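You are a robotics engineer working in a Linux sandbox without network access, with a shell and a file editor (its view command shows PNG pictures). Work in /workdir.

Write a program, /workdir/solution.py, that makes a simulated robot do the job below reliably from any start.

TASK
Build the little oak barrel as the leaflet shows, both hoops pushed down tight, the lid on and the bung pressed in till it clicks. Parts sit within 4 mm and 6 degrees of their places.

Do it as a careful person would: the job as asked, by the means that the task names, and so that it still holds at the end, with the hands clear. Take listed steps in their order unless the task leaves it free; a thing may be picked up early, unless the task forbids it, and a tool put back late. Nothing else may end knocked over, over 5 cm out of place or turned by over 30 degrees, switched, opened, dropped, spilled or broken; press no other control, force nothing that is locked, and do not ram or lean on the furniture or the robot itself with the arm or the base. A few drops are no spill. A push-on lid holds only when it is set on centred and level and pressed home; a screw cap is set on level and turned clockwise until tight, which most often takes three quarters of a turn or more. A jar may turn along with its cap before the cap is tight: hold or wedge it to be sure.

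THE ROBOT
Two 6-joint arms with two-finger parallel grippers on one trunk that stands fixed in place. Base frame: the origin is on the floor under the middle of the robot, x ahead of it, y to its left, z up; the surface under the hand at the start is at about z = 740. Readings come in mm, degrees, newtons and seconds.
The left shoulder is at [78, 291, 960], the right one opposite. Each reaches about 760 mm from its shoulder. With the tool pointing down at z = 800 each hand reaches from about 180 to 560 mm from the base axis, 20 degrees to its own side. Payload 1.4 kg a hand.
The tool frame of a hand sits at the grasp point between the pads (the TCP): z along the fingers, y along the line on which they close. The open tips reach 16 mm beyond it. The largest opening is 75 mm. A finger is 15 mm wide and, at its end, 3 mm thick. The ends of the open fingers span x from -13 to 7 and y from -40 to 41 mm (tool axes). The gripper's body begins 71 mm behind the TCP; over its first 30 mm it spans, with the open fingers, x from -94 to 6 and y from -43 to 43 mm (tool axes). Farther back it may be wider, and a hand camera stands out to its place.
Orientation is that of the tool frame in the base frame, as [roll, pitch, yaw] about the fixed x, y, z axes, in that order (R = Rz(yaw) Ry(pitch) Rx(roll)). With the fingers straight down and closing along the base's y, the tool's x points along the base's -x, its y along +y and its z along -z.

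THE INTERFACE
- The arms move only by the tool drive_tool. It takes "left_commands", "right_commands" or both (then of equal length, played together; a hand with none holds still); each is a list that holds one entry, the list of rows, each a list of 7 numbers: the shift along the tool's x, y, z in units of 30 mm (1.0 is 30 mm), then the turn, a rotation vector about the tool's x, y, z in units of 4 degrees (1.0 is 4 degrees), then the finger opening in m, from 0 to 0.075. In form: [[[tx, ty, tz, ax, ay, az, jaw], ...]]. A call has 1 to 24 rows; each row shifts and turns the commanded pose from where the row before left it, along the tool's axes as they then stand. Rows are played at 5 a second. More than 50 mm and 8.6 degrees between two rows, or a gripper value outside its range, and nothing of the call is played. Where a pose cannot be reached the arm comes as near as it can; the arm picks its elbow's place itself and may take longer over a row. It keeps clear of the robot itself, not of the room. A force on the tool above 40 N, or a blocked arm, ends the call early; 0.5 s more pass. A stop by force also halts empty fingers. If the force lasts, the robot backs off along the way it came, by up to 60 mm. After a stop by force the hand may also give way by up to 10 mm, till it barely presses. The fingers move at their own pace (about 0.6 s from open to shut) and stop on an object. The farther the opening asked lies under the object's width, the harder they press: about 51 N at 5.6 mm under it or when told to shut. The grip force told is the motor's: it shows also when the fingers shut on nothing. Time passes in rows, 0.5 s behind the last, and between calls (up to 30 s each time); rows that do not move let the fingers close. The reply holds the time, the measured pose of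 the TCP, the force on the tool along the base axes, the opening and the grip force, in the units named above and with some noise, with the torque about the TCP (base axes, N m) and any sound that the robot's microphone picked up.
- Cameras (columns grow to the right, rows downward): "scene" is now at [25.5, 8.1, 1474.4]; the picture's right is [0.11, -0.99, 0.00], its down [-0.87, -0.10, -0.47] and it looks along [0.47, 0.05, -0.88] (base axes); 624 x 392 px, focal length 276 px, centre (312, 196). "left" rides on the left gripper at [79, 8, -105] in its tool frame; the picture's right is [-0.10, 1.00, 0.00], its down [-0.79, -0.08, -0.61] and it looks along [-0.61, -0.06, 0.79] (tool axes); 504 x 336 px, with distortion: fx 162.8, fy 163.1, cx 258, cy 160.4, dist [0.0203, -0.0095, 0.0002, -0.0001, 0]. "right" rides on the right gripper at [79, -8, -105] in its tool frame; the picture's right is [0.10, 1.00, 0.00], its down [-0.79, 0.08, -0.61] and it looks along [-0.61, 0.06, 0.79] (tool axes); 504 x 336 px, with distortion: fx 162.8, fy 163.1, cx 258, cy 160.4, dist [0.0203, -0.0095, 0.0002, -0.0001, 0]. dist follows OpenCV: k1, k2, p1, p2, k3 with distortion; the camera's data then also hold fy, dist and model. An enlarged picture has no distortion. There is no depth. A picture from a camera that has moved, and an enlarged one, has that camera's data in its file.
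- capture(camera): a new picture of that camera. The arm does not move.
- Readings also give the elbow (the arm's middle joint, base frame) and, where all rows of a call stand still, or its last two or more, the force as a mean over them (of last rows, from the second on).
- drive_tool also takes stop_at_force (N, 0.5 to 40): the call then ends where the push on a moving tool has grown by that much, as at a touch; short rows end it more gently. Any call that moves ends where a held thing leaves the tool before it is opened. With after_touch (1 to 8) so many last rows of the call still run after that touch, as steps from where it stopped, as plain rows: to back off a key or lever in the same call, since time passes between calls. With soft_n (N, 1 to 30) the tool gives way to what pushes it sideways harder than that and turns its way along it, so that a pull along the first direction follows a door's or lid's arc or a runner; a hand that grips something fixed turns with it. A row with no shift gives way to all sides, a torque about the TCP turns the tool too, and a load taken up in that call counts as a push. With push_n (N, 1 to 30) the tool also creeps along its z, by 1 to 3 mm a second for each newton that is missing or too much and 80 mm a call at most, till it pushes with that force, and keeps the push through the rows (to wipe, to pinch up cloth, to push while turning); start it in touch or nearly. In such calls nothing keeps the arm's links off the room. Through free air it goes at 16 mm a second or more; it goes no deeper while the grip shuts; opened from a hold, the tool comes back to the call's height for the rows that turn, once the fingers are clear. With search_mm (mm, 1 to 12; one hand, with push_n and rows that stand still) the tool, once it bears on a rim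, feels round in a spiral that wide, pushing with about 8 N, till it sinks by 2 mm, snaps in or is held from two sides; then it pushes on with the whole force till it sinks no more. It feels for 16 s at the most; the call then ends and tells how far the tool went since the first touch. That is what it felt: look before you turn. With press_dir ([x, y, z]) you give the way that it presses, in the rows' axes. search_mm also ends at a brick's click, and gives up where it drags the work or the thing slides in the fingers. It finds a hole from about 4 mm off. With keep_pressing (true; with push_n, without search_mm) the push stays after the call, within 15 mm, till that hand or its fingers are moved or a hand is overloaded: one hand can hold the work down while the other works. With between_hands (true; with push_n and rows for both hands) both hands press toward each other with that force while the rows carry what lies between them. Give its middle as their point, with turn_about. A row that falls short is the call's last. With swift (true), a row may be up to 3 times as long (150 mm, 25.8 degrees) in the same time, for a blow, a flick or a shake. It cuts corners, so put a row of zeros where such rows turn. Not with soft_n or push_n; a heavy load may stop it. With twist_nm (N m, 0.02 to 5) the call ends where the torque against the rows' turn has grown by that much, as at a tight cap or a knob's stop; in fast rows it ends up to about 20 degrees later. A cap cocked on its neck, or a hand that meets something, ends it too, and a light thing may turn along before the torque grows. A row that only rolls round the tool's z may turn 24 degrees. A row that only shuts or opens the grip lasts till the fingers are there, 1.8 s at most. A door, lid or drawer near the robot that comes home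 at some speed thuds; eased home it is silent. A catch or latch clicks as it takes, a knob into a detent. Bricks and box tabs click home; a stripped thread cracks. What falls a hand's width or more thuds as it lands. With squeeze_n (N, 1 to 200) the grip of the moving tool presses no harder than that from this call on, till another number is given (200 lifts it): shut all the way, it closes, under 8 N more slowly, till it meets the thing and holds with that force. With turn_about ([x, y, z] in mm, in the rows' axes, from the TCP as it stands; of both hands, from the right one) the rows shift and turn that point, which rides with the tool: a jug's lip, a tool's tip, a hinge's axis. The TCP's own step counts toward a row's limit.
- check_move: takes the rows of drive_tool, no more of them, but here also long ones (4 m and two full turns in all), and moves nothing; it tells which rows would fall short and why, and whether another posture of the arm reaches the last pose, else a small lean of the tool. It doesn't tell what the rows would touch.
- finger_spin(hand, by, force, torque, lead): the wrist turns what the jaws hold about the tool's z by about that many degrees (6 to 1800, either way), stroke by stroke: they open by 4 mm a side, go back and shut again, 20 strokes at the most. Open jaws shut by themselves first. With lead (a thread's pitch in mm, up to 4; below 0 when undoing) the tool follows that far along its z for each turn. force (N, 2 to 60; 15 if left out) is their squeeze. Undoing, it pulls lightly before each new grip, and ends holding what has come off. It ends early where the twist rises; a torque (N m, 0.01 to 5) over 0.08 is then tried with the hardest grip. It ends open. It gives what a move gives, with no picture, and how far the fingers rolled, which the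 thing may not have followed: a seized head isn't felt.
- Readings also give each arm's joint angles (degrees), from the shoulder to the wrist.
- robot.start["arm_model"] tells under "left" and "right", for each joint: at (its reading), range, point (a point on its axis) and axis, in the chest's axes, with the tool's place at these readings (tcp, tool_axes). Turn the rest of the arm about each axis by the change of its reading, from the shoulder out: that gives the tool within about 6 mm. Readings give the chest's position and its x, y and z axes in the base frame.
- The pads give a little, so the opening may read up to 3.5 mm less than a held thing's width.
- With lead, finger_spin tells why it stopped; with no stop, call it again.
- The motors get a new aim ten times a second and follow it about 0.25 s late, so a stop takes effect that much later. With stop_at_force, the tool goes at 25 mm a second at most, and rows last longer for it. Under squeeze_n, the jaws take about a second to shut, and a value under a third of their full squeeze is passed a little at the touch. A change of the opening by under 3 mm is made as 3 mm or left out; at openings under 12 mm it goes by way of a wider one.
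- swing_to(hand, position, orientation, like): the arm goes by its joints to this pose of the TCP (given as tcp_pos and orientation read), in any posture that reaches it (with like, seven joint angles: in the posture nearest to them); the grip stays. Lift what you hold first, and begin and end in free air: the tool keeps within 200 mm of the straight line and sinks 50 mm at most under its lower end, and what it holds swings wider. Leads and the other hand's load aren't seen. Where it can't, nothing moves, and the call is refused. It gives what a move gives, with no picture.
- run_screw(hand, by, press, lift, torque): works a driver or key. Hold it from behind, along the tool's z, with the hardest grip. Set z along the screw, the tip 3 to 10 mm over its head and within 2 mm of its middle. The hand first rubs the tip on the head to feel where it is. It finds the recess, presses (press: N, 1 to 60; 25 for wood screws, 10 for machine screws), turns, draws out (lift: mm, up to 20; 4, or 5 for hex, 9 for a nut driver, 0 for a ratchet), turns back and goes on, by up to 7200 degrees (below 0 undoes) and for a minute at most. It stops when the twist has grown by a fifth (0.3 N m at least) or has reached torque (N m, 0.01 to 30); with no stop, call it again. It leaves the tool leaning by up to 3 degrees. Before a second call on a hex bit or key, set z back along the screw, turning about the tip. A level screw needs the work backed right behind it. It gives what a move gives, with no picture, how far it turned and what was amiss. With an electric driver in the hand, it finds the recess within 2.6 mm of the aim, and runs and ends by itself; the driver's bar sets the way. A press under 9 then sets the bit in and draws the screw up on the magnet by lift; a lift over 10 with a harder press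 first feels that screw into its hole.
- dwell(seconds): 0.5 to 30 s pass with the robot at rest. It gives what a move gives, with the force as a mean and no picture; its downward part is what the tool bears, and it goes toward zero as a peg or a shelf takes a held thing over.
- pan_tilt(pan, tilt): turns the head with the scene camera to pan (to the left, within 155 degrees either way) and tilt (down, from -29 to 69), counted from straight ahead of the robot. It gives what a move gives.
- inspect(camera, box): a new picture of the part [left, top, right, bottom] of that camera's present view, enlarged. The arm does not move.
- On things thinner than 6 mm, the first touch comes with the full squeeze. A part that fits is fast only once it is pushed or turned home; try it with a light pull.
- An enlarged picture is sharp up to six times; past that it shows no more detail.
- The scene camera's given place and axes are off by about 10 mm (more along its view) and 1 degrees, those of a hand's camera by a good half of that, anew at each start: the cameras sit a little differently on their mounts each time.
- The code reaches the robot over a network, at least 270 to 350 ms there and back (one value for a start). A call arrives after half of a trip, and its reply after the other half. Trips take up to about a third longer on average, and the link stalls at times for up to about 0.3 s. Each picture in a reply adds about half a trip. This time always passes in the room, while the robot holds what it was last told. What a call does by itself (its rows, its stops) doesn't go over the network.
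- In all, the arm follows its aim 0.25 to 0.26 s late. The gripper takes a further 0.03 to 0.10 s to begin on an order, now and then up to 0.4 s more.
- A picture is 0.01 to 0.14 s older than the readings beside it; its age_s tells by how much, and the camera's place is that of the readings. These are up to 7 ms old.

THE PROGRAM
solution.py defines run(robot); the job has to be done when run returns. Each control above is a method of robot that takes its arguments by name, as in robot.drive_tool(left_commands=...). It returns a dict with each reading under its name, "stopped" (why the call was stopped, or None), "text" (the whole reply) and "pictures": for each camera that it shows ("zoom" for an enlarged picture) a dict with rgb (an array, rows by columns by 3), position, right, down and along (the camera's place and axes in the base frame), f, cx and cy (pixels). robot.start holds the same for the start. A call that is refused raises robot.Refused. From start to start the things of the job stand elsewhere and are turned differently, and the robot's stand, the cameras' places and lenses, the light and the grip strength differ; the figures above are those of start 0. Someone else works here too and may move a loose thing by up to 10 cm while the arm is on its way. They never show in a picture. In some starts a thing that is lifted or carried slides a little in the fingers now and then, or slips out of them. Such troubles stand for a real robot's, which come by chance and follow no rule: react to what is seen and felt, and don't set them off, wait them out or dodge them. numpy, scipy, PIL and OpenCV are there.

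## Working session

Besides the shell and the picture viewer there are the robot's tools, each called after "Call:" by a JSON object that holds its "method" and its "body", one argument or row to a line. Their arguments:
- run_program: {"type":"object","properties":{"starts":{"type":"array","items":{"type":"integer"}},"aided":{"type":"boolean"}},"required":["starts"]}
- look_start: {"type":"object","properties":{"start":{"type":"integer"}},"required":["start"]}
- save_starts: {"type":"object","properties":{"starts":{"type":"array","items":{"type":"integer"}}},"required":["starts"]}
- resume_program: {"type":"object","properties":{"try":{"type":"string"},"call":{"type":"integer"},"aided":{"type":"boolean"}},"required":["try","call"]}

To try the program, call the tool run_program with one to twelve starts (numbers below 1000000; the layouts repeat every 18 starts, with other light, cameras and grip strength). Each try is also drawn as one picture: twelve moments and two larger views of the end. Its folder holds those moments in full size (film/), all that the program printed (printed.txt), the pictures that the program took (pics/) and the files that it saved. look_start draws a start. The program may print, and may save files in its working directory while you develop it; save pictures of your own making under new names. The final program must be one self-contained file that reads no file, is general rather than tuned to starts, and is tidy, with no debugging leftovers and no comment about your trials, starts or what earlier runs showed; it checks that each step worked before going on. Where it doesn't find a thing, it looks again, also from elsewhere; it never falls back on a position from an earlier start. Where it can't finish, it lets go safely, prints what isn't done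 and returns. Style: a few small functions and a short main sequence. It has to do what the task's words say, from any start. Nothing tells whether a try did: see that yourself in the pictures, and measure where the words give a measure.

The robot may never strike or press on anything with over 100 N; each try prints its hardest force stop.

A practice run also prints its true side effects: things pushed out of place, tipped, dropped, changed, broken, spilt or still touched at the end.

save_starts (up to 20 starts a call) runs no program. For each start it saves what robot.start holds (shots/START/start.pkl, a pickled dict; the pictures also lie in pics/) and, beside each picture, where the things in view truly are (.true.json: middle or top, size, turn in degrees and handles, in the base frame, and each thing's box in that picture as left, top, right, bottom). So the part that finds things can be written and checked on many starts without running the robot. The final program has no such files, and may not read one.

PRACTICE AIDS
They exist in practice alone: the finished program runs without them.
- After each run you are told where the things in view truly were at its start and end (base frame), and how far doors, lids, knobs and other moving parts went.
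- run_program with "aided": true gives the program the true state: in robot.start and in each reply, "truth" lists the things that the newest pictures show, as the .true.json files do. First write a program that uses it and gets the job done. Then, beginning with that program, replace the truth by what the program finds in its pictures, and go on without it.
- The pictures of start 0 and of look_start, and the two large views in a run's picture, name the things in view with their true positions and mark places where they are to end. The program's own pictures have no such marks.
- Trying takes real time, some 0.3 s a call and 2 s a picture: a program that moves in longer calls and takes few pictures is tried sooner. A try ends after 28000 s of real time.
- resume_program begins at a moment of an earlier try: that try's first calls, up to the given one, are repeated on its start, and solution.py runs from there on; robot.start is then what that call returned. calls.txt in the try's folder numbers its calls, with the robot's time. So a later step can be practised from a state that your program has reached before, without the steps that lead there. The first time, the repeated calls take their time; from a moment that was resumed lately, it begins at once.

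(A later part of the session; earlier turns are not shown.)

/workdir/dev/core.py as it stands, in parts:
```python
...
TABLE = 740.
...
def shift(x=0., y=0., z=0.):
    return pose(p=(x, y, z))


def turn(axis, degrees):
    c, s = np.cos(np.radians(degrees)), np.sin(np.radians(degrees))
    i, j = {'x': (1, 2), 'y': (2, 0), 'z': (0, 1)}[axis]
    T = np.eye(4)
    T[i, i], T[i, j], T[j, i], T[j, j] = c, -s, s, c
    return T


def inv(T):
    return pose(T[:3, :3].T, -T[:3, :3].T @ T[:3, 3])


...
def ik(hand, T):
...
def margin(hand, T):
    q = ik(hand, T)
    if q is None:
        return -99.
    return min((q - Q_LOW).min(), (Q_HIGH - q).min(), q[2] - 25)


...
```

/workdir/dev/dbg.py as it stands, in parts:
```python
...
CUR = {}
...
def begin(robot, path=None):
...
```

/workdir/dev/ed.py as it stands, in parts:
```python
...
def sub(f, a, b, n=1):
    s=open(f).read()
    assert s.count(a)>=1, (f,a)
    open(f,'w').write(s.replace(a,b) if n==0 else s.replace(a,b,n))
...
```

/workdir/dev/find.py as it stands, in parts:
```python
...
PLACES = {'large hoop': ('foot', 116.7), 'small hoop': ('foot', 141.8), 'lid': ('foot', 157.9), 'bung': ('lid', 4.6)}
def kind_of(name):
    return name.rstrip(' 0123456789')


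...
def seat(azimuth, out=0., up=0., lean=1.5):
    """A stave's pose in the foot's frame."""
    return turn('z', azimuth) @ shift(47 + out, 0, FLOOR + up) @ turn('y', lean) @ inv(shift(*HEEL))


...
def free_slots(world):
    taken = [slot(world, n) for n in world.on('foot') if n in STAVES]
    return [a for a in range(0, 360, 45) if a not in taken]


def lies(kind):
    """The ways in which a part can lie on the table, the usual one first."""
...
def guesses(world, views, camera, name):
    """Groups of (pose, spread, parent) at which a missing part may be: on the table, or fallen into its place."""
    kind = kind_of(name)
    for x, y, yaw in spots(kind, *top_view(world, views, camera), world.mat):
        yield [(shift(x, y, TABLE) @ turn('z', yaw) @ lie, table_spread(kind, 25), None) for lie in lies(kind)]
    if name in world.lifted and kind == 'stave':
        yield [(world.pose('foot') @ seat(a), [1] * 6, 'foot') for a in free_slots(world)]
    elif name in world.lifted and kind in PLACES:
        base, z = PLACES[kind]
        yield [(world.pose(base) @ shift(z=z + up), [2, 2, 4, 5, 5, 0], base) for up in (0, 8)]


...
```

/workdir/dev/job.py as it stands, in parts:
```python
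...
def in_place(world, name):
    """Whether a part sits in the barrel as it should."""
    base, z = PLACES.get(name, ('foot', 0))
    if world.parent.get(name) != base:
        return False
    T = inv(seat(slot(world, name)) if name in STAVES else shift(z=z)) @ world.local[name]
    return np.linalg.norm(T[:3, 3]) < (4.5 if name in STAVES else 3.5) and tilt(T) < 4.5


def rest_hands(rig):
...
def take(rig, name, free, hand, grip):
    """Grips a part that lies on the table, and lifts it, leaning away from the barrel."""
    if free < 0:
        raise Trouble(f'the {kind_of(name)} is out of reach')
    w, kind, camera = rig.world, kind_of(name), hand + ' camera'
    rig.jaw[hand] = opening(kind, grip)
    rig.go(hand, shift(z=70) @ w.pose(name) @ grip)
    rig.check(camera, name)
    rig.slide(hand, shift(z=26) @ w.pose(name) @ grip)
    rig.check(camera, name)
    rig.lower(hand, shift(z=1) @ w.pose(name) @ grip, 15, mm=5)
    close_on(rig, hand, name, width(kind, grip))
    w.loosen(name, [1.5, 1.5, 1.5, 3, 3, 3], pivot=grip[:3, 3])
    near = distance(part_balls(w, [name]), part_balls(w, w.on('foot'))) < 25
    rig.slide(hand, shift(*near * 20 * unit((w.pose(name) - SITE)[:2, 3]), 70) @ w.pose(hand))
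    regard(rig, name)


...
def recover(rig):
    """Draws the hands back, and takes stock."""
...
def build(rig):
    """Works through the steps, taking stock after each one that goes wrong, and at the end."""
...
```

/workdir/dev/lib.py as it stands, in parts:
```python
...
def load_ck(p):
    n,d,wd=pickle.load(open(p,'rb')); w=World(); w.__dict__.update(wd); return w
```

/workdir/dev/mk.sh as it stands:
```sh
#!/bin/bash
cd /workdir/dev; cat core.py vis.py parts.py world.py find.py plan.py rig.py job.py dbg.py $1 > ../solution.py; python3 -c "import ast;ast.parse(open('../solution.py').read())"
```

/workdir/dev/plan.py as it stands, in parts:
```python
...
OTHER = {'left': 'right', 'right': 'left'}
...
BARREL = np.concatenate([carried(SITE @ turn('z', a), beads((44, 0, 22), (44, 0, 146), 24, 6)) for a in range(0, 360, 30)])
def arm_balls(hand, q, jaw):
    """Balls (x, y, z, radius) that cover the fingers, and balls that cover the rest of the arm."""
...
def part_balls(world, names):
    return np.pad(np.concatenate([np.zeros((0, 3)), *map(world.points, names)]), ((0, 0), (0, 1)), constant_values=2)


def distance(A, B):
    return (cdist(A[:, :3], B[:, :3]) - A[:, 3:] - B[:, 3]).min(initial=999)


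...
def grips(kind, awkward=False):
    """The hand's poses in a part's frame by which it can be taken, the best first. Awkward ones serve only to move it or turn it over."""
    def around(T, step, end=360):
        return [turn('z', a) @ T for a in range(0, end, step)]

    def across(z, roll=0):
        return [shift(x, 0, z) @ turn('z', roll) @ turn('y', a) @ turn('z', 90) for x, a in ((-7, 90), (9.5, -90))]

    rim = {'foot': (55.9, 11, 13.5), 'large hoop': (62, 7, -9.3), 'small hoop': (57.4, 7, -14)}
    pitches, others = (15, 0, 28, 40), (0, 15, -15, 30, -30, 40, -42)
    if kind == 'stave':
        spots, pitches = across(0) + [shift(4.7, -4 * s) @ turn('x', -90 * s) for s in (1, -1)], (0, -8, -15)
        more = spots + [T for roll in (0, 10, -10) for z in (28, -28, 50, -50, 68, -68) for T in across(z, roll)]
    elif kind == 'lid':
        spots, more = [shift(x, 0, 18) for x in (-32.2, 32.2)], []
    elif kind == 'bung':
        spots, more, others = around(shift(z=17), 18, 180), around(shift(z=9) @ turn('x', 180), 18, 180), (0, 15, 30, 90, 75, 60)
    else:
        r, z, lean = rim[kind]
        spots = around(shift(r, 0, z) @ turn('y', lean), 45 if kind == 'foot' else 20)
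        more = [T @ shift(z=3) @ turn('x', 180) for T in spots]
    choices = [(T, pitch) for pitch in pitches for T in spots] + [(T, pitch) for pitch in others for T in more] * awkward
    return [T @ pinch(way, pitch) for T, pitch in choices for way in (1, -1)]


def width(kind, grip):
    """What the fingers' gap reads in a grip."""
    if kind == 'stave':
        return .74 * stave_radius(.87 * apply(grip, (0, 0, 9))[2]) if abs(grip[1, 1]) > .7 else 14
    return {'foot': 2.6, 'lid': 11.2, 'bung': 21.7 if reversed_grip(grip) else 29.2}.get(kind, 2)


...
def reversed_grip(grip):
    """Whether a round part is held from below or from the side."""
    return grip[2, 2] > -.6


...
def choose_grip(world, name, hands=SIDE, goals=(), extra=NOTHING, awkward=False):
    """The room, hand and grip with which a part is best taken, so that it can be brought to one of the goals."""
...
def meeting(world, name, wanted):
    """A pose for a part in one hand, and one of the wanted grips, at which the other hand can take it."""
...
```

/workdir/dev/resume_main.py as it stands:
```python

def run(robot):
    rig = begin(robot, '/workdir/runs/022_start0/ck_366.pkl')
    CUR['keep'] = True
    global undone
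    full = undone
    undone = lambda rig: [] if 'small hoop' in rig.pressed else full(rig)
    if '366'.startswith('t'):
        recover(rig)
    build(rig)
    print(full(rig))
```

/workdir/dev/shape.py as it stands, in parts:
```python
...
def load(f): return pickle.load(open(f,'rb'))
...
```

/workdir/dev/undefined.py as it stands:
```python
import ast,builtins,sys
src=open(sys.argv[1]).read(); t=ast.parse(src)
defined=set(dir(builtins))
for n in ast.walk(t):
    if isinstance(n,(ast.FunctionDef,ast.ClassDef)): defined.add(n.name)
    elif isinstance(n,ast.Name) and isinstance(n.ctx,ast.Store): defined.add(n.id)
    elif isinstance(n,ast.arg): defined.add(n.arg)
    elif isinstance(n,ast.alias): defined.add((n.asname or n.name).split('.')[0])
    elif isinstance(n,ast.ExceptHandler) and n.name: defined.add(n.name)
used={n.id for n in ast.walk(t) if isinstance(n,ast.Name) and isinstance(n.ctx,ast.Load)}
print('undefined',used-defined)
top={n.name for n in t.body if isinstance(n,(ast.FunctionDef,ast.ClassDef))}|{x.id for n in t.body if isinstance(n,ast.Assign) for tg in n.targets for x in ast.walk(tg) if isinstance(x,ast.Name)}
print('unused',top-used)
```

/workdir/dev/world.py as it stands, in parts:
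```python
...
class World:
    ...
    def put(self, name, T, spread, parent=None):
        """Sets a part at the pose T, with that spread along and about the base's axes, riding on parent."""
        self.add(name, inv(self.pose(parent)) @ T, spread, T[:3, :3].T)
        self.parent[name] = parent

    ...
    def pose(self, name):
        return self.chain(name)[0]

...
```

```bash
cd /workdir/dev; cat dbg.py main.py full.py chaos.py ed.py lib.py drops.py
```

```text
import pickle, time
np.set_printoptions(precision=1, suppress=True, linewidth=170)


class Counted:
    def __init__(self, robot, n=0):
        self._r, self.n, self.start, self.Refused = robot, n, robot.start, robot.Refused

    def chaos(self, f, kw):
        rig = CUR['rig']
        for h in SIDE:
            key = h + '_commands'
            if key in kw and rig.world.on(h) and rig.jaw[h] == 0 and len([k for k in kw if k.endswith('_commands')]) == 1:
                rows = kw[key][0]
                for i, r in enumerate(rows):
                    if CUR['rng'].random() < CUR['chaos'](rig, rig.world.on(h)[0]) * 30 * np.linalg.norm(r[:3]):
                        jaw = min(rig.world.gap[h] + 14, 75) / 1000
                        f(**{key: [rows[:i] + [[*q[:6], jaw] for q in (rows[i:] + [[0] * 7] * 3)[:3]]]})
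                        self.n += 1
                        self.last = self._r.drive_tool(**{key: [[[0] * 7] * 4]})
                        self.last['stopped'] = 'CHAOS the held thing left the tool'
                        log(f'   !! [{self.n}] CHAOS drop of {rig.world.on(h)[0]} row {i}/{len(rows)} at', self.last[h + '_tcp_pos'])
                        CUR['drops'] = CUR.get('drops', 0) + 1
                        return True

    def __getattr__(self, k):
        f = getattr(self._r, k)
        def g(*a, **kw):
            self.n += 1
            if k == 'drive_tool' and CUR.get('chaos') and self.chaos(f, kw):
                return self.last
            self.last = f(*a, **kw)
            r = self.last
            extra = [l for l in r.get('text', '').split('\n') if l and not l.startswith(('left_', 'right_', 'time_s', 'chest', 'head pan', 'left joints allow', 'right joints allow', 'stops so far'))] if k in ('drive_tool', 'dwell') else []
            if extra or r.get('stopped'):
                log(f'   !! [{self.n}]', ' / '.join(extra or [r.get('stopped')]).split('; the commanded')[0].replace('the force on the tool changed by as much as was asked', 'touch')[:200])
            return self.last
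        return g


def overlay(w, view, camera, names):
    E, owner, _ = w.measure(view, camera, names)
    im = view.rgb.copy()
    if len(E):
        for (u, v), k in zip(E[:, 4:6], match(view, E, 3)):
            cv2.circle(im, (int(u + .5), int(v + .5)), 0, (0, 255, 255) if abs(k) < 1.2 else (255, 0, 0), -1)
    return im


_see = World.see
CUR = {}


def see(self, view, camera, sought, *a, **kw):
    n = CUR['rig'].robot.n
    if CUR.get('keep') == 'all':
        pickle.dump((self.__dict__, dict(rgb=view.rgb, f=view.f, cx=view.centre[0] + .5, cy=view.centre[1] + .5), camera, list(sought)), open(f'see{n:03d}.pkl', 'wb'))
    C0 = inv(self.pose(camera))
    before = {k: C0 @ self.pose(k) for k in sought}
    shares = _see(self, view, camera, sought, *a, **kw)
    C1 = inv(self.pose(camera))
    out = []
    for k, v in shares.items():
        if v is not None:
            d = to_vec(inv(before[k]) @ C1 @ self.pose(k))
            out.append(f"{k.replace('stave ', 's').replace(' hoop', '')} {v*100:.0f}" + (f'/{np.linalg.norm(d[:3]):.0f}' if np.linalg.norm(d[:3]) > 3 else ''))
    log(f'  [{n}] {camera}:', ', '.join(out))
    cv2.imwrite(f'o{n:03d}.jpg', overlay(self, view, camera, list(sought))[..., ::-1], [cv2.IMWRITE_JPEG_QUALITY, 92])
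    return shares


World.see = see


def log(*a):
    with open('log.txt', 'a') as f:
        print(*a, file=f)


def dump(rig, tag):
    d = {k: v for k, v in rig.__dict__.items() if k not in ('robot', 'world')}
    pickle.dump((rig.robot.n, d, rig.world.__dict__), open(f'ck_{tag}.pkl', 'wb'))


def begin(robot, path=None):
    if path is None:
        rig = Rig(Counted(robot))
    else:
        n, d, wd = pickle.load(open(path, 'rb'))
        rig = Rig.__new__(Rig)
        rig.__dict__.update(d)
        rig.world = World()
        rig.world.__dict__.update(wd)
        rig.robot = Counted(robot, n)
    CUR['rig'] = rig
    return rig



def _wrap(name, after=None):
    f = globals()[name]
    def g(*a, **kw):
        args = [x[:3, 3].round() if isinstance(x, np.ndarray) else round(x, 1) if isinstance(x, float) else x for x in a if not isinstance(x, (Rig, World, list, View))]
        if after is None:
            log(f'> {name}', *args)
        out = f(*a, **kw)
        if after:
            log(f'< {name}', *args, after(out, *a))
        return out
    globals()[name] = g


def _pose(w, n):
    return (w.parent[n], w.pose(n)[:3, 3], 'x', w.pose(n)[:3, 0], 'z', w.pose(n)[:3, 2]) if n in w.parent else None


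for _n in 'take put_aside put_down hand_over insert place_hoop press_hoop place_lid press_lid place_bung press_bung survey let_go'.split():
    _wrap(_n)
FITTING = {k: tuple(globals()[f.__name__] for f in v) for k, v in FITTING.items()}
_wrap('find', lambda out, w, v, c, n: f'{w.score:.2f} ' + ' '.join(map(str, _pose(w, n) or ['NOT FOUND'])))
_wrap('press_rim', lambda out, rig, n, y: f'{out} {to_vec(rig.world.local[n])}')
_wrap('follow_barrel', lambda out, w, v: f'{out:.2f} {to_vec(w.pose("foot"))}')
_wrap('insert', lambda out, rig, n, a: f'{to_vec(inv(seat(a)) @ rig.world.local[n])}')
_wrap('leave', lambda out, rig, h, n, s: f'{to_vec(rig.world.local[n])}')
_regard, _play, _do_step, _recover = regard, Rig.play, do_step, recover


def regard(rig, name, *o):
    L = inv(rig.world.local[name])
    out = _regard(rig, name, *o)
    d = to_vec(rig.world.local[name] @ L)
    if np.abs(d).max() > 1.5:
        log('    slid', d)
    return out


def play(self, paths, settle=1, **options):
    out = _play(self, paths, settle, **options)
    if options or not any(paths.values()):
        for h in paths:
            err = (self.read[h][:3, 3] - paths[h][-1][:3, 3]) if paths[h] else ''
            log(f'    [{self.robot.n}] {h} {self.world.pose(h)[:3, 3]} short {err} F {out[h + "_force"]} gap {out[h + "_finger_gap"]}')
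    return out


Rig.play = play


def do_step(rig, step):
    log(f'== {step} [{rig.robot.n}] t={rig.reply["time_s"]}')
    dump(rig, f'{rig.robot.n:03d}')
    try:
        _do_step(rig, step)
    except Exception as e:
        log(f'TROUBLE [{rig.robot.n}]', str(e)[:150])
        dump(rig, f't{rig.robot.n:03d}')
        raise


def recover(rig):
    try:
        _recover(rig)
    except Exception as e:
        log(f'TROUBLE in recover [{rig.robot.n}]', str(e)[:150])
        raise


_picture = Rig.picture


def picture(self, camera, *a, **kw):
    v = _picture(self, camera, *a, **kw)
    if camera == 'scene' or not a:
        pickle.dump((self.world.__dict__, dict(rgb=v.rgb, f=v.f, cx=v.centre[0] + .5, cy=v.centre[1] + .5), camera, []), open(f'pic{self.robot.n:03d}.pkl', 'wb'))
    return v


Rig.picture = picture


def run(robot):
    rig = Rig(robot)
    try:
        survey(rig)
        calibrate(rig)
        build(rig)
        for hand in SIDE:
            let_go(rig, hand)
        rest_hands(rig)
    except (Trouble, robot.Refused) as trouble:
        print(f'Stopped: {trouble}')
    print('Not done: ' + ', '.join(undone(rig)) if undone(rig) else 'The barrel is built.')

def run(robot):
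    rig = begin(robot)
    CUR['keep'] = 'all'
    try:
        survey(rig)
        calibrate(rig)
        build(rig)
        for hand in SIDE:
            let_go(rig, hand)
        rest_hands(rig)
    except (Trouble, robot.Refused) as trouble:
        print(f'Stopped: {trouble}')
    print('Not done: ' + ', '.join(undone(rig)) if undone(rig) else 'The barrel is built.')

SEED, RATE = 1, 3 / 7500


def run(robot):
    rig = begin(robot)
    CUR['keep'] = 'all'
    CUR['rng'] = np.random.default_rng(int(abs(sum(robot.start['left_tcp_pos'])) * 10) + SEED)
    CUR['chaos'] = lambda rig, name: RATE
    try:
        survey(rig)
        calibrate(rig)
        build(rig)
        for hand in SIDE:
            let_go(rig, hand)
        rest_hands(rig)
    except (Trouble, robot.Refused) as trouble:
        print(f'Stopped: {trouble}')
    print('Not done: ' + ', '.join(undone(rig)) if undone(rig) else 'The barrel is built.')
import re
def sub(f, a, b, n=1):
    s=open(f).read()
    assert s.count(a)>=1, (f,a)
    open(f,'w').write(s.replace(a,b) if n==0 else s.replace(a,b,n))
def cut(f, name, new):
    s=open(f).read()
    i=s.index(f'\ndef {name}(')+1
    m=re.search(r'\n\n\n(?=\S)', s[i:])
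    j=i+m.start()+1 if m else len(s)
    if new.strip():
        open(f,'w').write(s[:i]+new.strip('\n')+'\n'+s[j:])
    else:
        open(f,'w').write(s[:i]+s[j+2:])
import pickle, json, glob, time
for f in 'core vis parts world find plan'.split():
    exec(open(f'/workdir/dev/{f}.py').read())
def load_survey(p):
    wd, vs = pickle.load(open(p,'rb'))
    w = World(); w.__dict__.update(wd)
    views=[]
    for d in vs:
        views.append(View(dict(rgb=d['rgb'], f=d['f'], cx=d['centre'][0]+.5, cy=d['centre'][1]+.5)))
    return w, views
def truth(n):
    out={}
    for f in glob.glob(f'/workdir/shots/{n}/pics/*.true.json'):
        for t in json.load(open(f))['things']:
            out[(t['name'],)+tuple(t['centre'])]=t
    return list(out.values())
def overlay(w, view, camera, names, scale=1):
    E,owner,_=w.measure(view,camera,names)
    im=cv2.resize(view.rgb,None,fx=scale,fy=scale,interpolation=cv2.INTER_CUBIC)
    if len(E):
        d=match(view,E,3)
        for (u,v),k in zip(E[:,4:6],d):
            cv2.circle(im,(int((u+.5)*scale),int((v+.5)*scale)),0 if scale==1 else 1,(0,255,255) if abs(k)<1.2 else (255,0,0),-1)
    return im
def save(p, im): cv2.imwrite(p, np.ascontiguousarray(im[...,::-1]))
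np.set_printoptions(precision=2, suppress=True, linewidth=170)
def load_see(p):
    wd,pic,cam,sought=pickle.load(open(p,'rb'))
    w=World(); w.__dict__.update(wd)
    return w,View(pic),cam,sought
def load_ck(p):
    n,d,wd=pickle.load(open(p,'rb')); w=World(); w.__dict__.update(wd); return w
import sys,glob,re
for d in sorted(glob.glob(f'/workdir/runs/{sys.argv[1]}_start*')):
    if len(sys.argv)>2 and d.split('start')[1] not in sys.argv[2:]: continue
    print('##',d.split('/')[-1]); last='';on=False
    for l in open(d+'/log.txt'):
        l=re.sub(r'\s+',' ',l).strip()
        if l.startswith('> ') and not l.startswith('> survey'): last=l
        if 'left the tool' in l and l.startswith('!!') or 'CHAOS drop' in l: print('  ',last[:34],'|',l.replace('the held thing left the tool','LEFT')[:90]); on=True
        elif l.startswith('TROUBLE') and 'left the tool' not in l: print('     ',l[:90]); on=True
        elif on and (l.startswith('< find') or l.startswith('> put_aside') or 'out of reach' in l): print('     ',l[:120])
```

Create /workdir/dev/res.sh:
```python
#!/bin/bash
# res.sh run ck [stop condition] [chaos rate expression] [seed]
cd /workdir/dev
test -f /workdir/runs/$1/ck_$2.pkl || { echo "NO CHECKPOINT"; exit 1; }
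cat > /workdir/dev/resume_main.py <<EOT

def run(robot):
    rig = begin(robot, '/workdir/runs/$1/ck_$2.pkl')
    CUR['keep'] = 'all'
    CUR['rng'], CUR['drops'] = np.random.default_rng(${5:-0}), 0
    CUR['chaos'] = lambda rig, name: ${4:-0}
    global undone
    full = undone
    undone = lambda rig: [] if ${3:-False} else full(rig)
    if '$2'.startswith('t'):
        recover(rig)
    build(rig)
    print(full(rig))
EOT
./mk.sh resume_main.py; python3 undefined.py ../solution.py; echo built; tail -12 ../solution.py
```

```text
Existing file was successfully overwritten at /workdir/dev/res.sh
```

```bash
cd /workdir/dev; chmod +x res.sh; python3 - <<'PY'
from ed import *
sub('job.py','if free < 0:','if free < -6:')
sub('find.py','''    if name in world.lifted and kind == 'stave':
        yield [(world.pose('foot') @ seat(a), [1] * 6, 'foot') for a in free_slots(world)]
    elif name in world.lifted and kind in PLACES:
        base, z = PLACES[kind]
        yield [(world.pose(base) @ shift(z=z + up), [2, 2, 4, 5, 5, 0], base) for up in (0, 8)]
''','''    base, z = PLACES.get(name, ('foot', 0))
    if name in world.lifted and base in world.parent:
        if kind == 'stave':
            yield [(world.pose(base) @ seat(a), [1] * 6, base) for a in free_slots(world)]
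        elif kind != 'foot':
            yield [(world.pose(base) @ shift(z=z + up), [2, 2, 4, 5, 5, 0], base) for up in (0, 8)]
''')
PY
./res.sh 025_start16 t519 False "(CUR['drops']<3 and not reversed_grip(inv(rig.world.local[name])))/250" 1; ls ../runs/025_start16/*.pkl | grep ck_ | tail -5; tail -30 ../runs/025_start16/log.txt
```

```text
undefined set()
unused {'run', 'calibrate'}
built
def run(robot):
    rig = begin(robot, '/workdir/runs/025_start16/ck_t519.pkl')
    CUR['keep'] = 'all'
    CUR['rng'], CUR['drops'] = np.random.default_rng(1), 0
    CUR['chaos'] = lambda rig, name: (CUR['drops']<3 and not reversed_grip(inv(rig.world.local[name])))/250
    global undone
    full = undone
    undone = lambda rig: [] if False else full(rig)
    if 't519'.startswith('t'):
        recover(rig)
    build(rig)
    print(full(rig))
../runs/025_start16/ck_516.pkl
../runs/025_start16/ck_t207.pkl
../runs/025_start16/ck_t325.pkl
../runs/025_start16/ck_t505.pkl
../runs/025_start16/ck_t519.pkl
  [498] scene: foot 24, lid 31, large 28, small 11, s3 42, s7 67, s4 71, s0 53
< leave right lid [  0.1  -0.8 158.5   0.1   0.1  90.1]
== bung [498] t=843.3
> place_bung bung
> take bung 21.9 right [ 0.  3. 34.]
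  [500] right camera: bung 85
  [502] right camera: bung 89, right 37
    [503] right [ 297.4 -389.6  773.8] short [-1.2  1.9 -0.9] F [-0.2, 0.3, 1.3] gap 53.3
    [504] right [ 297.7 -389.6  773.4] short  F [-0.3, 0.3, 0.8] gap 29.0
   !! [505] stopped in row 6 (right hand): the held thing left the tool
TROUBLE [505] stopped in row 6 (right hand): the held thing left the tool; the commanded pose is now the measured one
    [506] right [ 299.8 -390.4  843.9] short  F [0.7, 0.3, -0.8] gap 0.0
    [507] right [ 299.8 -390.4  843.9] short  F [-0.4, 0.2, 0.0] gap 16.1
> survey
< follow_barrel 0.74 [327.7  -0.2 739.4   0.    0.2  22.4]
  [515] scene: 
  [515] scene: 
  [515] scene: foot 55
< find scene bung 0.90 None [ 311.5 -468.7  754. ] x [-0.  0. -1.] z [-0.6  0.8  0.1]
== bung [516] t=873.7
> place_bung bung
> put_aside bung
> take bung 5.7 right [-5.  0. 32.]
  [518] right camera: bung 31
< find right camera bung 0.68 None [ 319.9 -477.7  754. ] x [-0.  0. -1.] z [-0.7  0.7  0.1]
TROUBLE [519] the bung is not where it was
> survey
< follow_barrel 0.73 [327.   -0.5 739.6   0.    0.5  22.7]
  [527] scene: bung 21
TROUBLE in recover [527] 'bung'
```

Call:
{"method": "resume_program", "body": {
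  "try": "025_start16",
  "call": 519
}}

```text
start 16: the program ran to its end; ended at 1019 s after 85 calls; force stops 0; side effects: none; picture: runs/027_start16/film.png
truly, at the start (base frame, mm): barrel foot middle [456.0, -64.0, 752.0], turned -99.0 degrees; oak stave middle [275.0, 69.0, 751.0], turned -118.0 degrees; oak stave middle [281.0, -121.0, 751.0], turned -174.0 degrees; oak stave middle [252.0, -234.0, 751.0], turned -172.0 degrees; oak stave middle [263.0, -309.0, 751.0], turned 155.0 degrees; oak stave middle [257.0, 191.0, 751.0], turned -159.0 degrees; oak stave middle [266.0, 302.0, 751.0], turned -151.0 degrees; oak stave middle [275.0, 373.0, 751.0], turned 122.0 degrees; oak stave middle [335.0, 510.0, 751.0], turned 160.0 degrees; large hoop middle [460.0, 216.0, 748.0], turned 161.0 degrees; small hoop middle [541.0, 484.0, 748.0], turned 24.0 degrees; barrel lid middle [454.0, -238.0, 755.0], turned 68.0 degrees; cork bung middle [296.0, -391.0, 755.0], turned -96.0 degrees; barrel leaflet middle [664.0, 4.0, 873.0], turned -93.0 degrees
truly, at the end (base frame, mm): barrel foot middle [329.0, 0.0, 752.0], turned -113.0 degrees; oak stave middle [280.0, -19.0, 824.0], turned -158.0 degrees; oak stave middle [377.0, -20.0, 824.0], turned -23.0 degrees; oak stave middle [349.0, -48.0, 824.0], turned -68.0 degrees; oak stave middle [308.0, -48.0, 824.0], turned -113.0 degrees; oak stave middle [378.0, 20.0, 824.0], turned 22.0 degrees; oak stave middle [349.0, 49.0, 824.0], turned 67.0 degrees; oak stave middle [309.0, 49.0, 824.0], turned 112.0 degrees; oak stave middle [280.0, 21.0, 824.0], turned 157.0 degrees; large hoop middle [329.0, 1.0, 866.0], turned -172.0 degrees; small hoop middle [329.0, 1.0, 890.0],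 turned -75.0 degrees; barrel lid middle [330.0, 1.0, 912.0], turned 112.0 degrees; cork bung middle [511.0, -25.0, 755.0], turned 85.0 degrees; folded teal t-shirt middle [353.0, -681.0, 771.0], turned -89.0 degrees; folded teal t-shirt middle [344.0, -678.0, 750.0], turned -91.0 degrees
Trying again: CHAOS the held thing left the tool
Trying again: the bung is out of reach
Trying again: the bung is out of reach
Trying again: the bung is out of reach
Trying again: the bung is out of reach
Trying again: the bung is out of reach
['bung']
```

```bash
cd /workdir/runs/027_start16; cat log.txt | cut -c1-170 | head -90; ls | head -80
```

```text
> survey
< follow_barrel 0.75 [327.1  -0.5 739.6   0.    0.5  22.6]
  [528] scene: bung 21
  [528] scene: 
  [528] scene: foot 49
< find scene bung 0.87 None [ 302.5 -456.7  770. ] x [ 1. -0. -0.] z [-0.  0. -1.]
== bung [529] t=895.4
> place_bung bung
> take bung 21.9 right [ 0. -1. -7.]
  [531] right camera: bung 90
  [533] right camera: bung 100, right 53
    [534] right [ 302.1 -456.1  778. ] short [-0.3 -0.4  0.7] F [-0.6, 0.5, 0.7] gap 46.1
    [535] right [ 302.3 -455.9  777.9] short  F [-0.6, -0.2, 1.8] gap 21.4
  [537] right camera: bung 73
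    slid [ 0.7 -0.2 -0.7  0.4 -1.6  0. ]
> hand_over bung
  [539] right camera: bung 47
  [541] left camera: bung 81/6
  [543] left camera: bung 89
    [545] left [409.9 -83.  965.1] short  F [-0.9, 1.2, 0.2] gap 28.8
    [546] right [ 388.1 -121.5  958. ] short  F [-0.5, 1.1, 0.1] gap 49.2
  [548] right camera: bung 64
  [549] left camera: bung 81
   !! [552] CHAOS drop of bung row 5/20 at [404.1, 170.8, 942.1]
TROUBLE [552] CHAOS the held thing left the tool
    [553] left [400.2 175.4 945.5] short  F [-0.3, -0.3, -0.8] gap 0.0
    [554] left [399.8 175.4 945.3] short  F [-1.3, 0.7, 0.6] gap 16.1
> survey
< follow_barrel 0.73 [326.8  -0.5 739.6   0.    0.6  22.9]
  [563] scene: 
  [563] scene: 
  [563] scene: foot 44
< find scene bung 0.85 None [497.7 -24.  754. ] x [ 0.1 -0.  -1. ] z [ 1.  -0.   0.1]
== bung [564] t=959.9
> place_bung bung
> take bung -99 None None
TROUBLE [564] the bung is out of reach
> survey
< follow_barrel 0.73 [326.7  -0.5 739.7  -0.    0.7  22.5]
  [573] scene: 
  [573] scene: 
  [573] scene: foot 44, bung 86
== bung [574] t=974.8
> place_bung bung
> take bung -99 None None
TROUBLE [574] the bung is out of reach
> survey
< follow_barrel 0.72 [326.7  -0.5 739.7  -0.    0.7  22.5]
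  [583] scene: 
  [583] scene: 
  [583] scene: foot 44, bung 80
== bung [584] t=989.7
> place_bung bung
> take bung -99 None None
TROUBLE [584] the bung is out of reach
> survey
< follow_barrel 0.73 [326.6  -0.5 739.7  -0.    0.7  22.5]
  [593] scene: 
  [593] scene: 
  [593] scene: foot 43, bung 83
== bung [594] t=1004.5
> place_bung bung
> take bung -99 None None
TROUBLE [594] the bung is out of reach
> survey
< follow_barrel 0.72 [326.6  -0.5 739.8  -0.    0.7  22.5]
  [603] scene: 
  [603] scene: 
  [603] scene: foot 44, bung 82
== bung [604] t=1019.3
> place_bung bung
> take bung -99 None None
TROUBLE [604] the bung is out of reach
calls.txt
ck_529.pkl
ck_564.pkl
ck_574.pkl
ck_584.pkl
ck_594.pkl
ck_604.pkl
ck_t552.pkl
ck_t564.pkl
ck_t574.pkl
ck_t584.pkl
ck_t594.pkl
ck_t604.pkl
film
film.png
log.txt
o528.jpg
o531.jpg
o533.jpg
o537.jpg
o539.jpg
o541.jpg
o543.jpg
o548.jpg
o549.jpg
o563.jpg
o573.jpg
o583.jpg
o593.jpg
o603.jpg
pic525.pkl
pic526.pkl
pic527.pkl
pic528.pkl
pic560.pkl
pic561.pkl
pic562.pkl
pic563.pkl
pic570.pkl
pic571.pkl
pic572.pkl
pic573.pkl
pic580.pkl
pic581.pkl
pic582.pkl
pic583.pkl
pic590.pkl
pic591.pkl
pic592.pkl
pic593.pkl
pic600.pkl
pic601.pkl
pic602.pkl
pic603.pkl
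pics
printed.txt
see528.pkl
see531.pkl
see533.pkl
see537.pkl
see539.pkl
see541.pkl
see543.pkl
see548.pkl
see549.pkl
see563.pkl
see573.pkl
see583.pkl
see593.pkl
see603.pkl
solution.py
```

View /workdir/runs/027_start16/film.png

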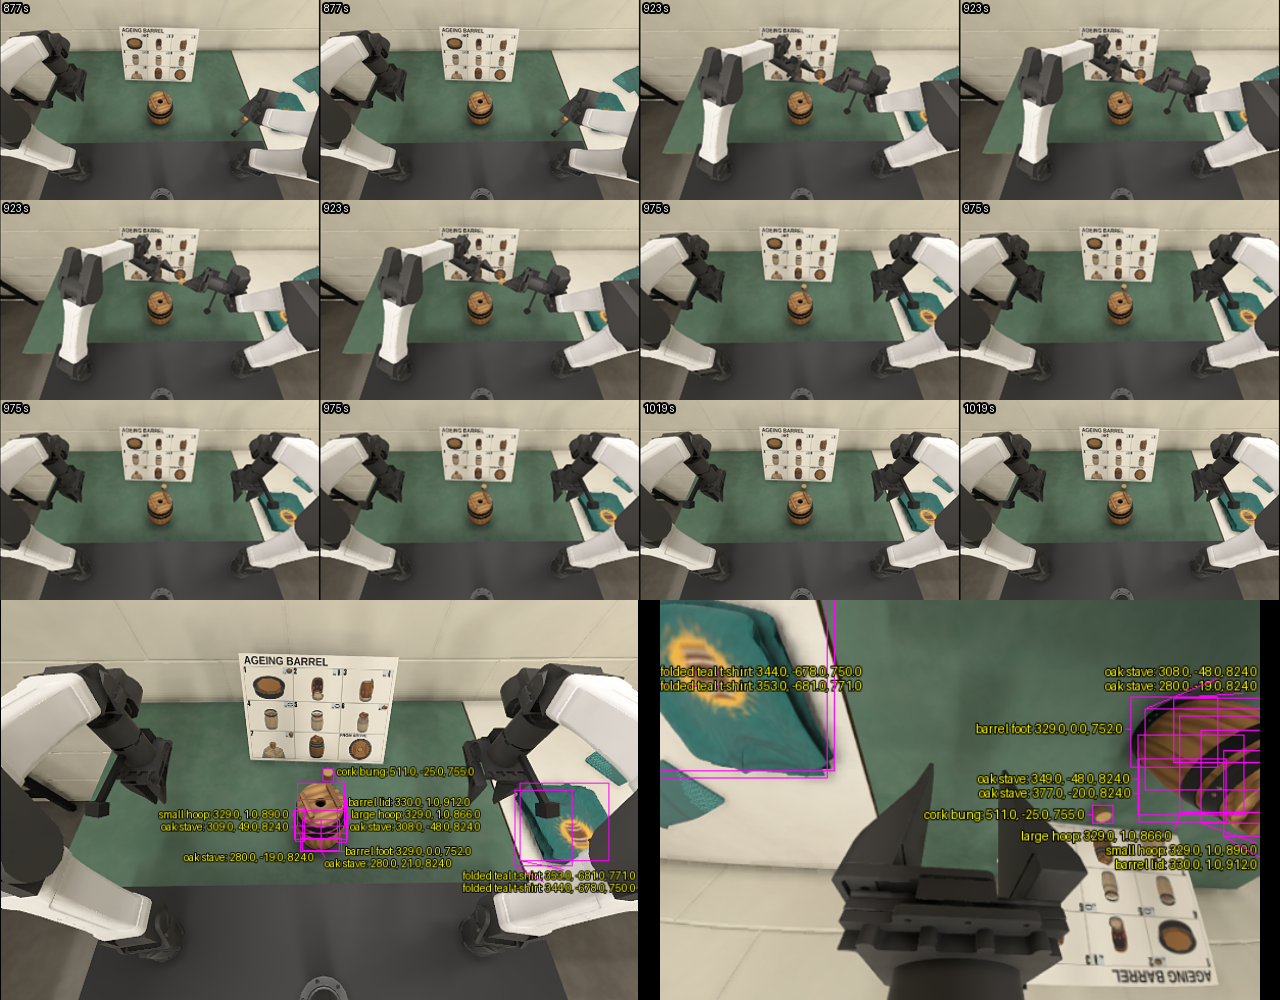

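```bash
cd /workdir/runs; grep -l "left the tool" */log.txt | while read f; do grep -B6 "!!.*left the tool" $f | grep -E "^> |!!.*left the tool" | grep -v CHAOS | tail -4 | sed "s|^|$(dirname $f) |" | cut -c1-130; done; echo; grep -H "slid" 02[45]*/log.txt | awk '{print}' | sed 's/log.txt://' | python3 -c "
import sys,re,numpy as np
for l in sys.stdin:
    v=np.array([float(x) for x in re.findall(r'-?\d+\.\d*',l.split('slid')[1])])
    if np.abs(v).max()>5: print(l.strip())
"
```

```text
024_start3 > hand_over stave 5 -1
024_start3    !! [192] heard: thud / stopped in row 15 (left hand): the held thing left the tool
025_start0 > hand_over stave 5 -1
025_start0    !! [217] heard: thud / stopped in row 12 (right hand): the held thing left the tool
025_start16 > place_bung bung
025_start16 > take bung 21.9 right [ 0.  3. 34.]
025_start16    !! [505] stopped in row 6 (right hand): the held thing left the tool
025_start4    !! [159] stopped in row 8 (right hand): the held thing left the tool
025_start4 > place_hoop large hoop
025_start4 > take large hoop 21.9 left [43. 41. 24.]
025_start4    !! [342] stopped in row 6 (left hand): the held thing left the tool

025_start14/    slid [-1.3 -0.1  1.7 -5.2 -1.4  0.9]
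025_start15/    slid [ 1.8 -0.   5.5  0.3 -2.6  0.3]
025_start4/    slid [ 1.6 -0.7  5.3 -0.4 -2.3 -0.5]
025_start6/    slid [ 1.5  0.   9.7  3.8 -0.  -1.1]
```

```bash
cd /workdir/dev; cat > cov.py <<'PY'
import sys
exec(open('lib.py').read())
class Trouble(Exception): pass
w0=load_ck('/workdir/runs/027_start16/ck_564.pkl')
import copy
name=sys.argv[1]
rng=np.random.default_rng(1)
for li in map(int,sys.argv[2:]):
    print('lie',li)
    for x in range(560,199,-40):
        row=''
        for y in range(360,-1,-40):
            w=copy.deepcopy(w0)
            if name!='bung':
                for n in ['bung','lid','small hoop','large hoop']:
                    if n!=name: w.parent.pop(n,None)
            ok=0;tot=0
            for yaw in (0,50,90,140,200,310):
                w.put(name, shift(x,y,TABLE)@turn('z',yaw)@lies(kind_of(name))[li],[0]*6)
                if distance(part_balls(w,[name]),BARREL)<-3: continue
                tot+=1
                ok+=choose_grip(w,name,awkward=True)[0]>-6
            row+=f' {ok}/{tot}'
        print(x,row,flush=True)
PY
time python3 cov.py bung 0 1 2
```

```text
lie 0
560  6/6 6/6 6/6 6/6 6/6 6/6 6/6 6/6 6/6 6/6
520  6/6 6/6 6/6 6/6 6/6 6/6 6/6 6/6 6/6 6/6
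480  6/6 6/6 6/6 6/6 6/6 6/6 6/6 6/6 6/6 6/6
440  6/6 6/6 6/6 6/6 6/6 6/6 6/6 6/6 6/6 6/6
400  6/6 6/6 6/6 6/6 6/6 6/6 6/6 6/6 0/0 0/0
360  6/6 6/6 6/6 6/6 6/6 6/6 6/6 6/6 0/0 0/0
320  6/6 6/6 6/6 6/6 6/6 6/6 6/6 2/2 0/0 0/0
280  6/6 6/6 6/6 6/6 6/6 6/6 6/6 6/6 0/0 0/0
240  6/6 6/6 6/6 6/6 6/6 6/6 6/6 6/6 2/6 0/6
200  6/6 6/6 6/6 6/6 6/6 6/6 6/6 6/6 6/6 6/6
lie 1
560  6/6 6/6 6/6 6/6 6/6 6/6 6/6 6/6 6/6 6/6
520  6/6 6/6 6/6 6/6 6/6 6/6 6/6 6/6 6/6 6/6
480  6/6 6/6 6/6 6/6 6/6 6/6 6/6 6/6 6/6 6/6
440  6/6 6/6 6/6 6/6 6/6 6/6 6/6 6/6 6/6 6/6
400  6/6 6/6 6/6 6/6 6/6 6/6 6/6 6/6 0/0 0/0
360  6/6 6/6 6/6 6/6 6/6 6/6 6/6 0/6 0/0 0/0
320  6/6 6/6 6/6 6/6 6/6 6/6 6/6 0/6 0/0 0/0
280  6/6 6/6 6/6 6/6 6/6 6/6 6/6 0/6 0/0 0/0
240  6/6 6/6 6/6 6/6 6/6 6/6 6/6 6/6 0/6 0/6
200  6/6 6/6 6/6 6/6 6/6 6/6 6/6 6/6 6/6 6/6
lie 2
560  2/6 2/6 2/6 2/6 2/6 2/6 2/6 2/6 1/6 1/6
520  3/6 3/6 3/6 2/6 2/6 2/6 2/6 2/6 2/6 1/6
480  4/6 5/6 5/6 4/6 4/6 4/6 3/6 1/6 1/6 2/6
440  4/6 5/6 5/6 4/6 4/6 4/6 3/6 2/6 1/6 1/6
400  4/6 5/6 5/6 4/6 5/6 5/6 4/6 3/6 0/1 0/0
360  4/6 5/6 5/6 4/6 5/6 6/6 4/6 2/6 0/0 0/0
320  5/6 5/6 5/6 5/6 5/6 5/6 4/6 0/1 0/0 0/0
280  5/6 6/6 6/6 5/6 4/6 4/6 4/6 2/6 0/0 0/0
240  6/6 6/6 6/6 6/6 5/6 5/6 4/6 2/6 1/6 0/6
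200  6/6 6/6 6/6 6/6 5/6 5/6 4/6 3/6 2/6 1/6
real	0m55.705s
user	0m55.836s
sys	0m0.044s
```

```bash
cd /workdir/dev; python3 - <<'PY'
from ed import *
sub('plan.py','''        spots, more, others = around(shift(z=17), 18, 180), around(shift(z=9) @ turn('x', 180), 18, 180), (0, 15, 30, 90, 75, 60)
''','''        spots, others = around(shift(z=17), 18, 180), (0, 15, 30, 90, 75, 60)
        more = around(shift(z=9) @ turn('x', 180), 18, 180) + [shift(7, 0, 15) @ turn('y', -90)]
''')
sub('plan.py',"'bung': 21.7 if reversed_grip(grip) else 29.2}","'bung': 21.7 if reversed_grip(grip) and abs(grip[2, 1]) < .7 else 29.2}")
PY
python3 cov.py bung 2 & cat > m1.py <<'PY'
exec(open('lib.py').read())
class Trouble(Exception): pass
w=load_ck('/workdir/runs/027_start16/ck_564.pkl')
free,hand,grip=choose_grip(w,'bung',awkward=True)
print(free,hand,grip, w.pose('bung')@grip)
w.parent['bung']=hand; w.local['bung']=inv(grip)
t=time.time()
S,g=meeting(w,'bung',grips('bung'))
print(time.time()-t,S,g,sep='\n')
giver=hand;taker=OTHER[hand]
print(margin(giver,S@grip),margin(taker,S@g))
A=arm_balls(giver,ik(giver,S@grip),54);B=arm_balls(taker,ik(taker,S@g),54)
print([[distance(a,b) for a in A] for b in B])
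PY
python3 m1.py; wait
```

```text
lie 2
560  6/6 6/6 6/6 6/6 6/6 6/6 6/6 5/6 5/6 4/6
520  6/6 6/6 6/6 6/6 6/6 6/6 6/6 6/6 6/6 6/6
480  6/6 6/6 6/6 6/6 6/6 6/6 6/6 6/6 6/6 6/6
440  6/6 6/6 6/6 6/6 6/6 6/6 6/6 6/6 4/6 2/6
400  6/6 6/6 6/6 6/6 6/6 6/6 6/6 4/6 0/1 0/0
360  6/6 6/6 6/6 6/6 6/6 6/6 5/6 2/6 0/0 0/0
320  6/6 6/6 6/6 6/6 6/6 6/6 5/6 0/1 0/0 0/0
280  6/6 6/6 6/6 6/6 6/6 6/6 6/6 2/6 0/0 0/0
19.77777777777778 right [[  0.5   -0.     0.87 -10.06]
 [ -0.87  -0.     0.5   -5.37]
 [  0.    -1.    -0.    15.  ]
 [  0.     0.     0.     1.  ]] [[  0.01  -1.     0.05 512.03]
 [ -0.87   0.02   0.5  -29.61]
 [ -0.5   -0.05  -0.86 764.83]
 [  0.     0.     0.     1.  ]]
6.330951690673828
[[   0.85   -0.19    0.5   326.74]
 [  -0.3     0.61    0.73 -152.42]
 [  -0.44   -0.77    0.46  940.11]
 [   0.      0.      0.      1.  ]]
[[-0.92 -0.31  0.25 -3.13]
 [-0.3   0.95  0.08 -1.02]
 [-0.26  0.   -0.97 34.11]
 [ 0.    0.    0.    1.  ]]
25.301966927300967 39.53578253082392
[[np.float64(11.382844670700592), np.float64(62.45591021897022)], [np.float64(46.07659543061699), np.float64(25.334585476806396)]]
240  6/6 6/6 6/6 6/6 6/6 6/6 6/6 5/6 1/6 0/6
200  6/6 6/6 6/6 6/6 6/6 6/6 6/6 4/6 4/6 1/6
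```

```bash
cd /workdir/dev; cat > res.py <<'PY'
#!/usr/bin/env python3
"""res.py 'run:ck[:stop[:chaos[:seed]]]' ..."""
import sys, os, pickle, subprocess
rows = []
for a in sys.argv[1:]:
    run, ck, stop, chaos, seed = (a.split(';') + [''] * 5)[:5]
    p = f'/workdir/runs/{run}/ck_{ck}.pkl'
    assert os.path.exists(p), p
    r = pickle.load(open(p, 'rb'))[1]['reply']
    rows.append(f"    ({[*r['left_tcp_pos'], *r['right_tcp_pos'], r['time_s']]}, '{p}', lambda rig, full: {stop or False}, lambda rig, name: {chaos or 0}, {seed or 0}),")
open('/workdir/dev/resume_main.py', 'w').write('\n\nRESUMES = [\n' + '\n'.join(rows) + '''
]


def run(robot):
    s = robot.start
    _, path, stop, chaos, seed = min(RESUMES, key=lambda r: np.abs(np.array(r[0]) - [*s['left_tcp_pos'], *s['right_tcp_pos'], s['time_s']]).sum())
    print(path)
    rig = begin(robot, path)
    CUR['keep'] = 'all'
    CUR['rng'], CUR['drops'], CUR['chaos'] = np.random.default_rng(seed), 0, chaos
    global undone
    full = undone
    undone = lambda rig: [] if stop(rig, full) else full(rig)
    if 'ck_t' in path:
        recover(rig)
    build(rig)
    print(full(rig))
''')
subprocess.run('./mk.sh resume_main.py && python3 undefined.py ../solution.py && echo built', shell=True, cwd='/workdir/dev')
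PY
chmod +x res.py; ./res.py "027_start16;564" "025_start17;t437;'small hoop' in rig.pressed" "025_start2;t331;'staves' not in full(rig)"; tail -22 ../solution.py | head -6; tail -3 ../runs/027_start16/calls.txt | cut -c1-200; grep -n "959" ../runs/027_start16/calls.txt | cut -c1-200
```

```text
undefined set()
unused {'calibrate', 'run'}
built

RESUMES = [
    ([318.3, 337.8, 956.5, 310.8, -340.1, 963.3, 959.9], '/workdir/runs/027_start16/ck_564.pkl', lambda rig, full: False, lambda rig, name: 0, 0),
    ([417.8, 179.7, 826.9, 299.0, -346.9, 961.2, 771.1], '/workdir/runs/025_start17/ck_t437.pkl', lambda rig, full: 'small hoop' in rig.pressed, lambda rig, name: 0, 0),
    ([307.3, 340.7, 957.0, 316.9, -339.7, 958.8, 582.8], '/workdir/runs/025_start2/ck_t331.pkl', lambda rig, full: 'staves' not in full(rig), lambda rig, name: 0, 0),
]
602 1015.1 s inspect
603 1015.5 s inspect
604 1019.3 s drive_tool
564:564 959.9 s drive_tool
```

Call:
{"method": "resume_program", "body": {
  "try": "027_start16",
  "call": 564
}}

```text
start 16: the program ran to its end; ended at 1056 s after 59 calls; force stops 0; side effects: none; picture: runs/028_start16/film.png
truly, at the start (base frame, mm): barrel foot middle [456.0, -64.0, 752.0], turned -99.0 degrees; oak stave middle [275.0, 69.0, 751.0], turned -118.0 degrees; oak stave middle [281.0, -121.0, 751.0], turned -174.0 degrees; oak stave middle [252.0, -234.0, 751.0], turned -172.0 degrees; oak stave middle [263.0, -309.0, 751.0], turned 155.0 degrees; oak stave middle [257.0, 191.0, 751.0], turned -159.0 degrees; oak stave middle [266.0, 302.0, 751.0], turned -151.0 degrees; oak stave middle [275.0, 373.0, 751.0], turned 122.0 degrees; oak stave middle [335.0, 510.0, 751.0], turned 160.0 degrees; large hoop middle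 [460.0, 216.0, 748.0], turned 161.0 degrees; small hoop middle [541.0, 484.0, 748.0], turned 24.0 degrees; barrel lid middle [454.0, -238.0, 755.0], turned 68.0 degrees; cork bung middle [296.0, -391.0, 755.0], turned -96.0 degrees; barrel leaflet middle [664.0, 4.0, 873.0], turned -93.0 degrees
truly, at the end (base frame, mm): barrel foot middle [329.0, 0.0, 752.0], turned -113.0 degrees; oak stave middle [280.0, -19.0, 824.0], turned -158.0 degrees; oak stave middle [377.0, -20.0, 824.0], turned -23.0 degrees; oak stave middle [349.0, -48.0, 824.0], turned -68.0 degrees; oak stave middle [308.0, -48.0, 824.0], turned -113.0 degrees; oak stave middle [378.0, 20.0, 824.0], turned 22.0 degrees; oak stave middle [349.0, 49.0, 824.0], turned 67.0 degrees; oak stave middle [309.0, 49.0, 824.0], turned 112.0 degrees; oak stave middle [280.0, 21.0, 824.0], turned 157.0 degrees; large hoop middle [329.0, 1.0, 866.0], turned -172.0 degrees; small hoop middle [329.0, 1.0, 890.0], turned -75.0 degrees; barrel lid middle [330.0, 1.0, 912.0], turned 112.0 degrees; cork bung middle [551.0, -28.0, 755.0], turned -3.0 degrees; folded teal t-shirt middle [353.0, -681.0, 771.0], turned -89.0 degrees; folded teal t-shirt middle [344.0, -678.0, 750.0], turned -91.0 degrees
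/workdir/runs/027_start16/ck_564.pkl
Trying again: the bung is not where it was
Trying again: the bung is out of reach
Trying again: the bung is out of reach
Trying again: the bung is out of reach
Trying again: the bung is out of reach
Trying again: the bung is out of reach
['bung']
```

Call:
{"method": "resume_program", "body": {
  "try": "025_start17",
  "call": 437
}}

```text
start 17: the program ran to its end; ended at 871 s after 60 calls; force stops 0; side effects: none; picture: runs/029_start17/film.png
truly, at the start (base frame, mm): barrel foot middle [506.0, 11.0, 752.0], turned -95.0 degrees; oak stave middle [369.0, -121.0, 751.0], turned -156.0 degrees; oak stave middle [381.0, -202.0, 751.0], turned -152.0 degrees; oak stave middle [391.0, -280.0, 751.0], turned -171.0 degrees; oak stave middle [467.0, -391.0, 751.0], turned 123.0 degrees; oak stave middle [383.0, 136.0, 751.0], turned -161.0 degrees; oak stave middle [361.0, 242.0, 751.0], turned -152.0 degrees; oak stave middle [381.0, 315.0, 751.0], turned 120.0 degrees; oak stave middle [378.0, 409.0, 751.0], turned 175.0 degrees; large hoop middle [560.0, 216.0, 748.0], turned -174.0 degrees; small hoop middle [569.0, 429.0, 748.0], turned -117.0 degrees; barrel lid middle [549.0, -152.0, 755.0], turned 66.0 degrees; cork bung middle [619.0, -322.0, 755.0], turned 6.0 degrees
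truly, at the end (base frame, mm): barrel foot middle [320.0, -7.0, 752.0], turned -113.0 degrees; oak stave middle [271.0, -26.0, 824.0], turned -158.0 degrees; oak stave middle [368.0, -27.0, 824.0], turned -23.0 degrees; oak stave middle [339.0, -55.0, 824.0], turned -68.0 degrees; oak stave middle [299.0, -55.0, 824.0], turned -113.0 degrees; oak stave middle [369.0, 13.0, 824.0], turned 22.0 degrees; oak stave middle [340.0, 42.0, 824.0], turned 67.0 degrees; oak stave middle [300.0, 42.0, 824.0], turned 112.0 degrees; oak stave middle [271.0, 14.0, 824.0], turned 157.0 degrees; large hoop middle [320.0, -6.0, 865.0], turned 99.0 degrees; small hoop middle [361.0, 175.0, 748.0], turned 99.0 degrees; barrel lid middle [549.0, -152.0, 755.0], turned 66.0 degrees; cork bung middle [619.0, -322.0, 755.0], turned 6.0 degrees
/workdir/runs/025_start17/ck_t437.pkl
Trying again: the small hoop is out of reach
Trying again: the small hoop is out of reach
Trying again: the small hoop is out of reach
Trying again: the small hoop is out of reach
Trying again: the small hoop is out of reach
Trying again: the small hoop is out of reach
['small hoop', 'lid', 'bung']
```

Call:
{"method": "resume_program", "body": {
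  "try": "025_start2",
  "call": 331
}}

```text
start 2: the program ran to its end; ended at 804 s after 120 calls; force stops 1, the hardest at 40 N; side effects: none; picture: runs/030_start2/film.png
truly, at the start (base frame, mm): barrel foot middle [478.0, -69.0, 752.0], turned -120.0 degrees; oak stave middle [376.0, -207.0, 751.0], turned -147.0 degrees; oak stave middle [374.0, -282.0, 751.0], turned -150.0 degrees; oak stave middle [354.0, -374.0, 751.0], turned 175.0 degrees; oak stave middle [350.0, -458.0, 751.0], turned 151.0 degrees; oak stave middle [332.0, 64.0, 751.0], turned -156.0 degrees; oak stave middle [303.0, 136.0, 751.0], turned -150.0 degrees; oak stave middle [329.0, 216.0, 751.0], turned 115.0 degrees; oak stave middle [336.0, 354.0, 751.0], turned -177.0 degrees; large hoop middle [507.0, 101.0, 748.0], turned 175.0 degrees; small hoop middle [579.0, 368.0, 748.0], turned 29.0 degrees; barrel lid middle [559.0, -344.0, 755.0], turned -119.0 degrees; cork bung middle [296.0, -546.0, 755.0], turned 109.0 degrees
truly, at the end (base frame, mm): barrel foot middle [328.0, -1.0, 752.0], turned -112.0 degrees; oak stave middle [379.0, -22.0, 824.0], turned -23.0 degrees; oak stave middle [350.0, -52.0, 824.0], turned -67.0 degrees; oak stave middle [307.0, -52.0, 824.0], turned -112.0 degrees; oak stave middle [277.0, -22.0, 824.0], turned -158.0 degrees; oak stave middle [307.0, 51.0, 824.0], turned 112.0 degrees; oak stave middle [277.0, 21.0, 824.0], turned 157.0 degrees; oak stave middle [380.0, 21.0, 824.0], turned 22.0 degrees; oak stave middle [350.0, 51.0, 824.0], turned 67.0 degrees; large hoop middle [509.0, 101.0, 748.0], turned 175.0 degrees; small hoop middle [579.0, 368.0, 748.0], turned 29.0 degrees; barrel lid middle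 [559.0, -344.0, 755.0], turned -119.0 degrees; cork bung middle [296.0, -546.0, 755.0], turned 109.0 degrees
/workdir/runs/025_start2/ck_t331.pkl
Trying again: something is in the way of the left hand
['large hoop', 'small hoop', 'lid', 'bung']
```

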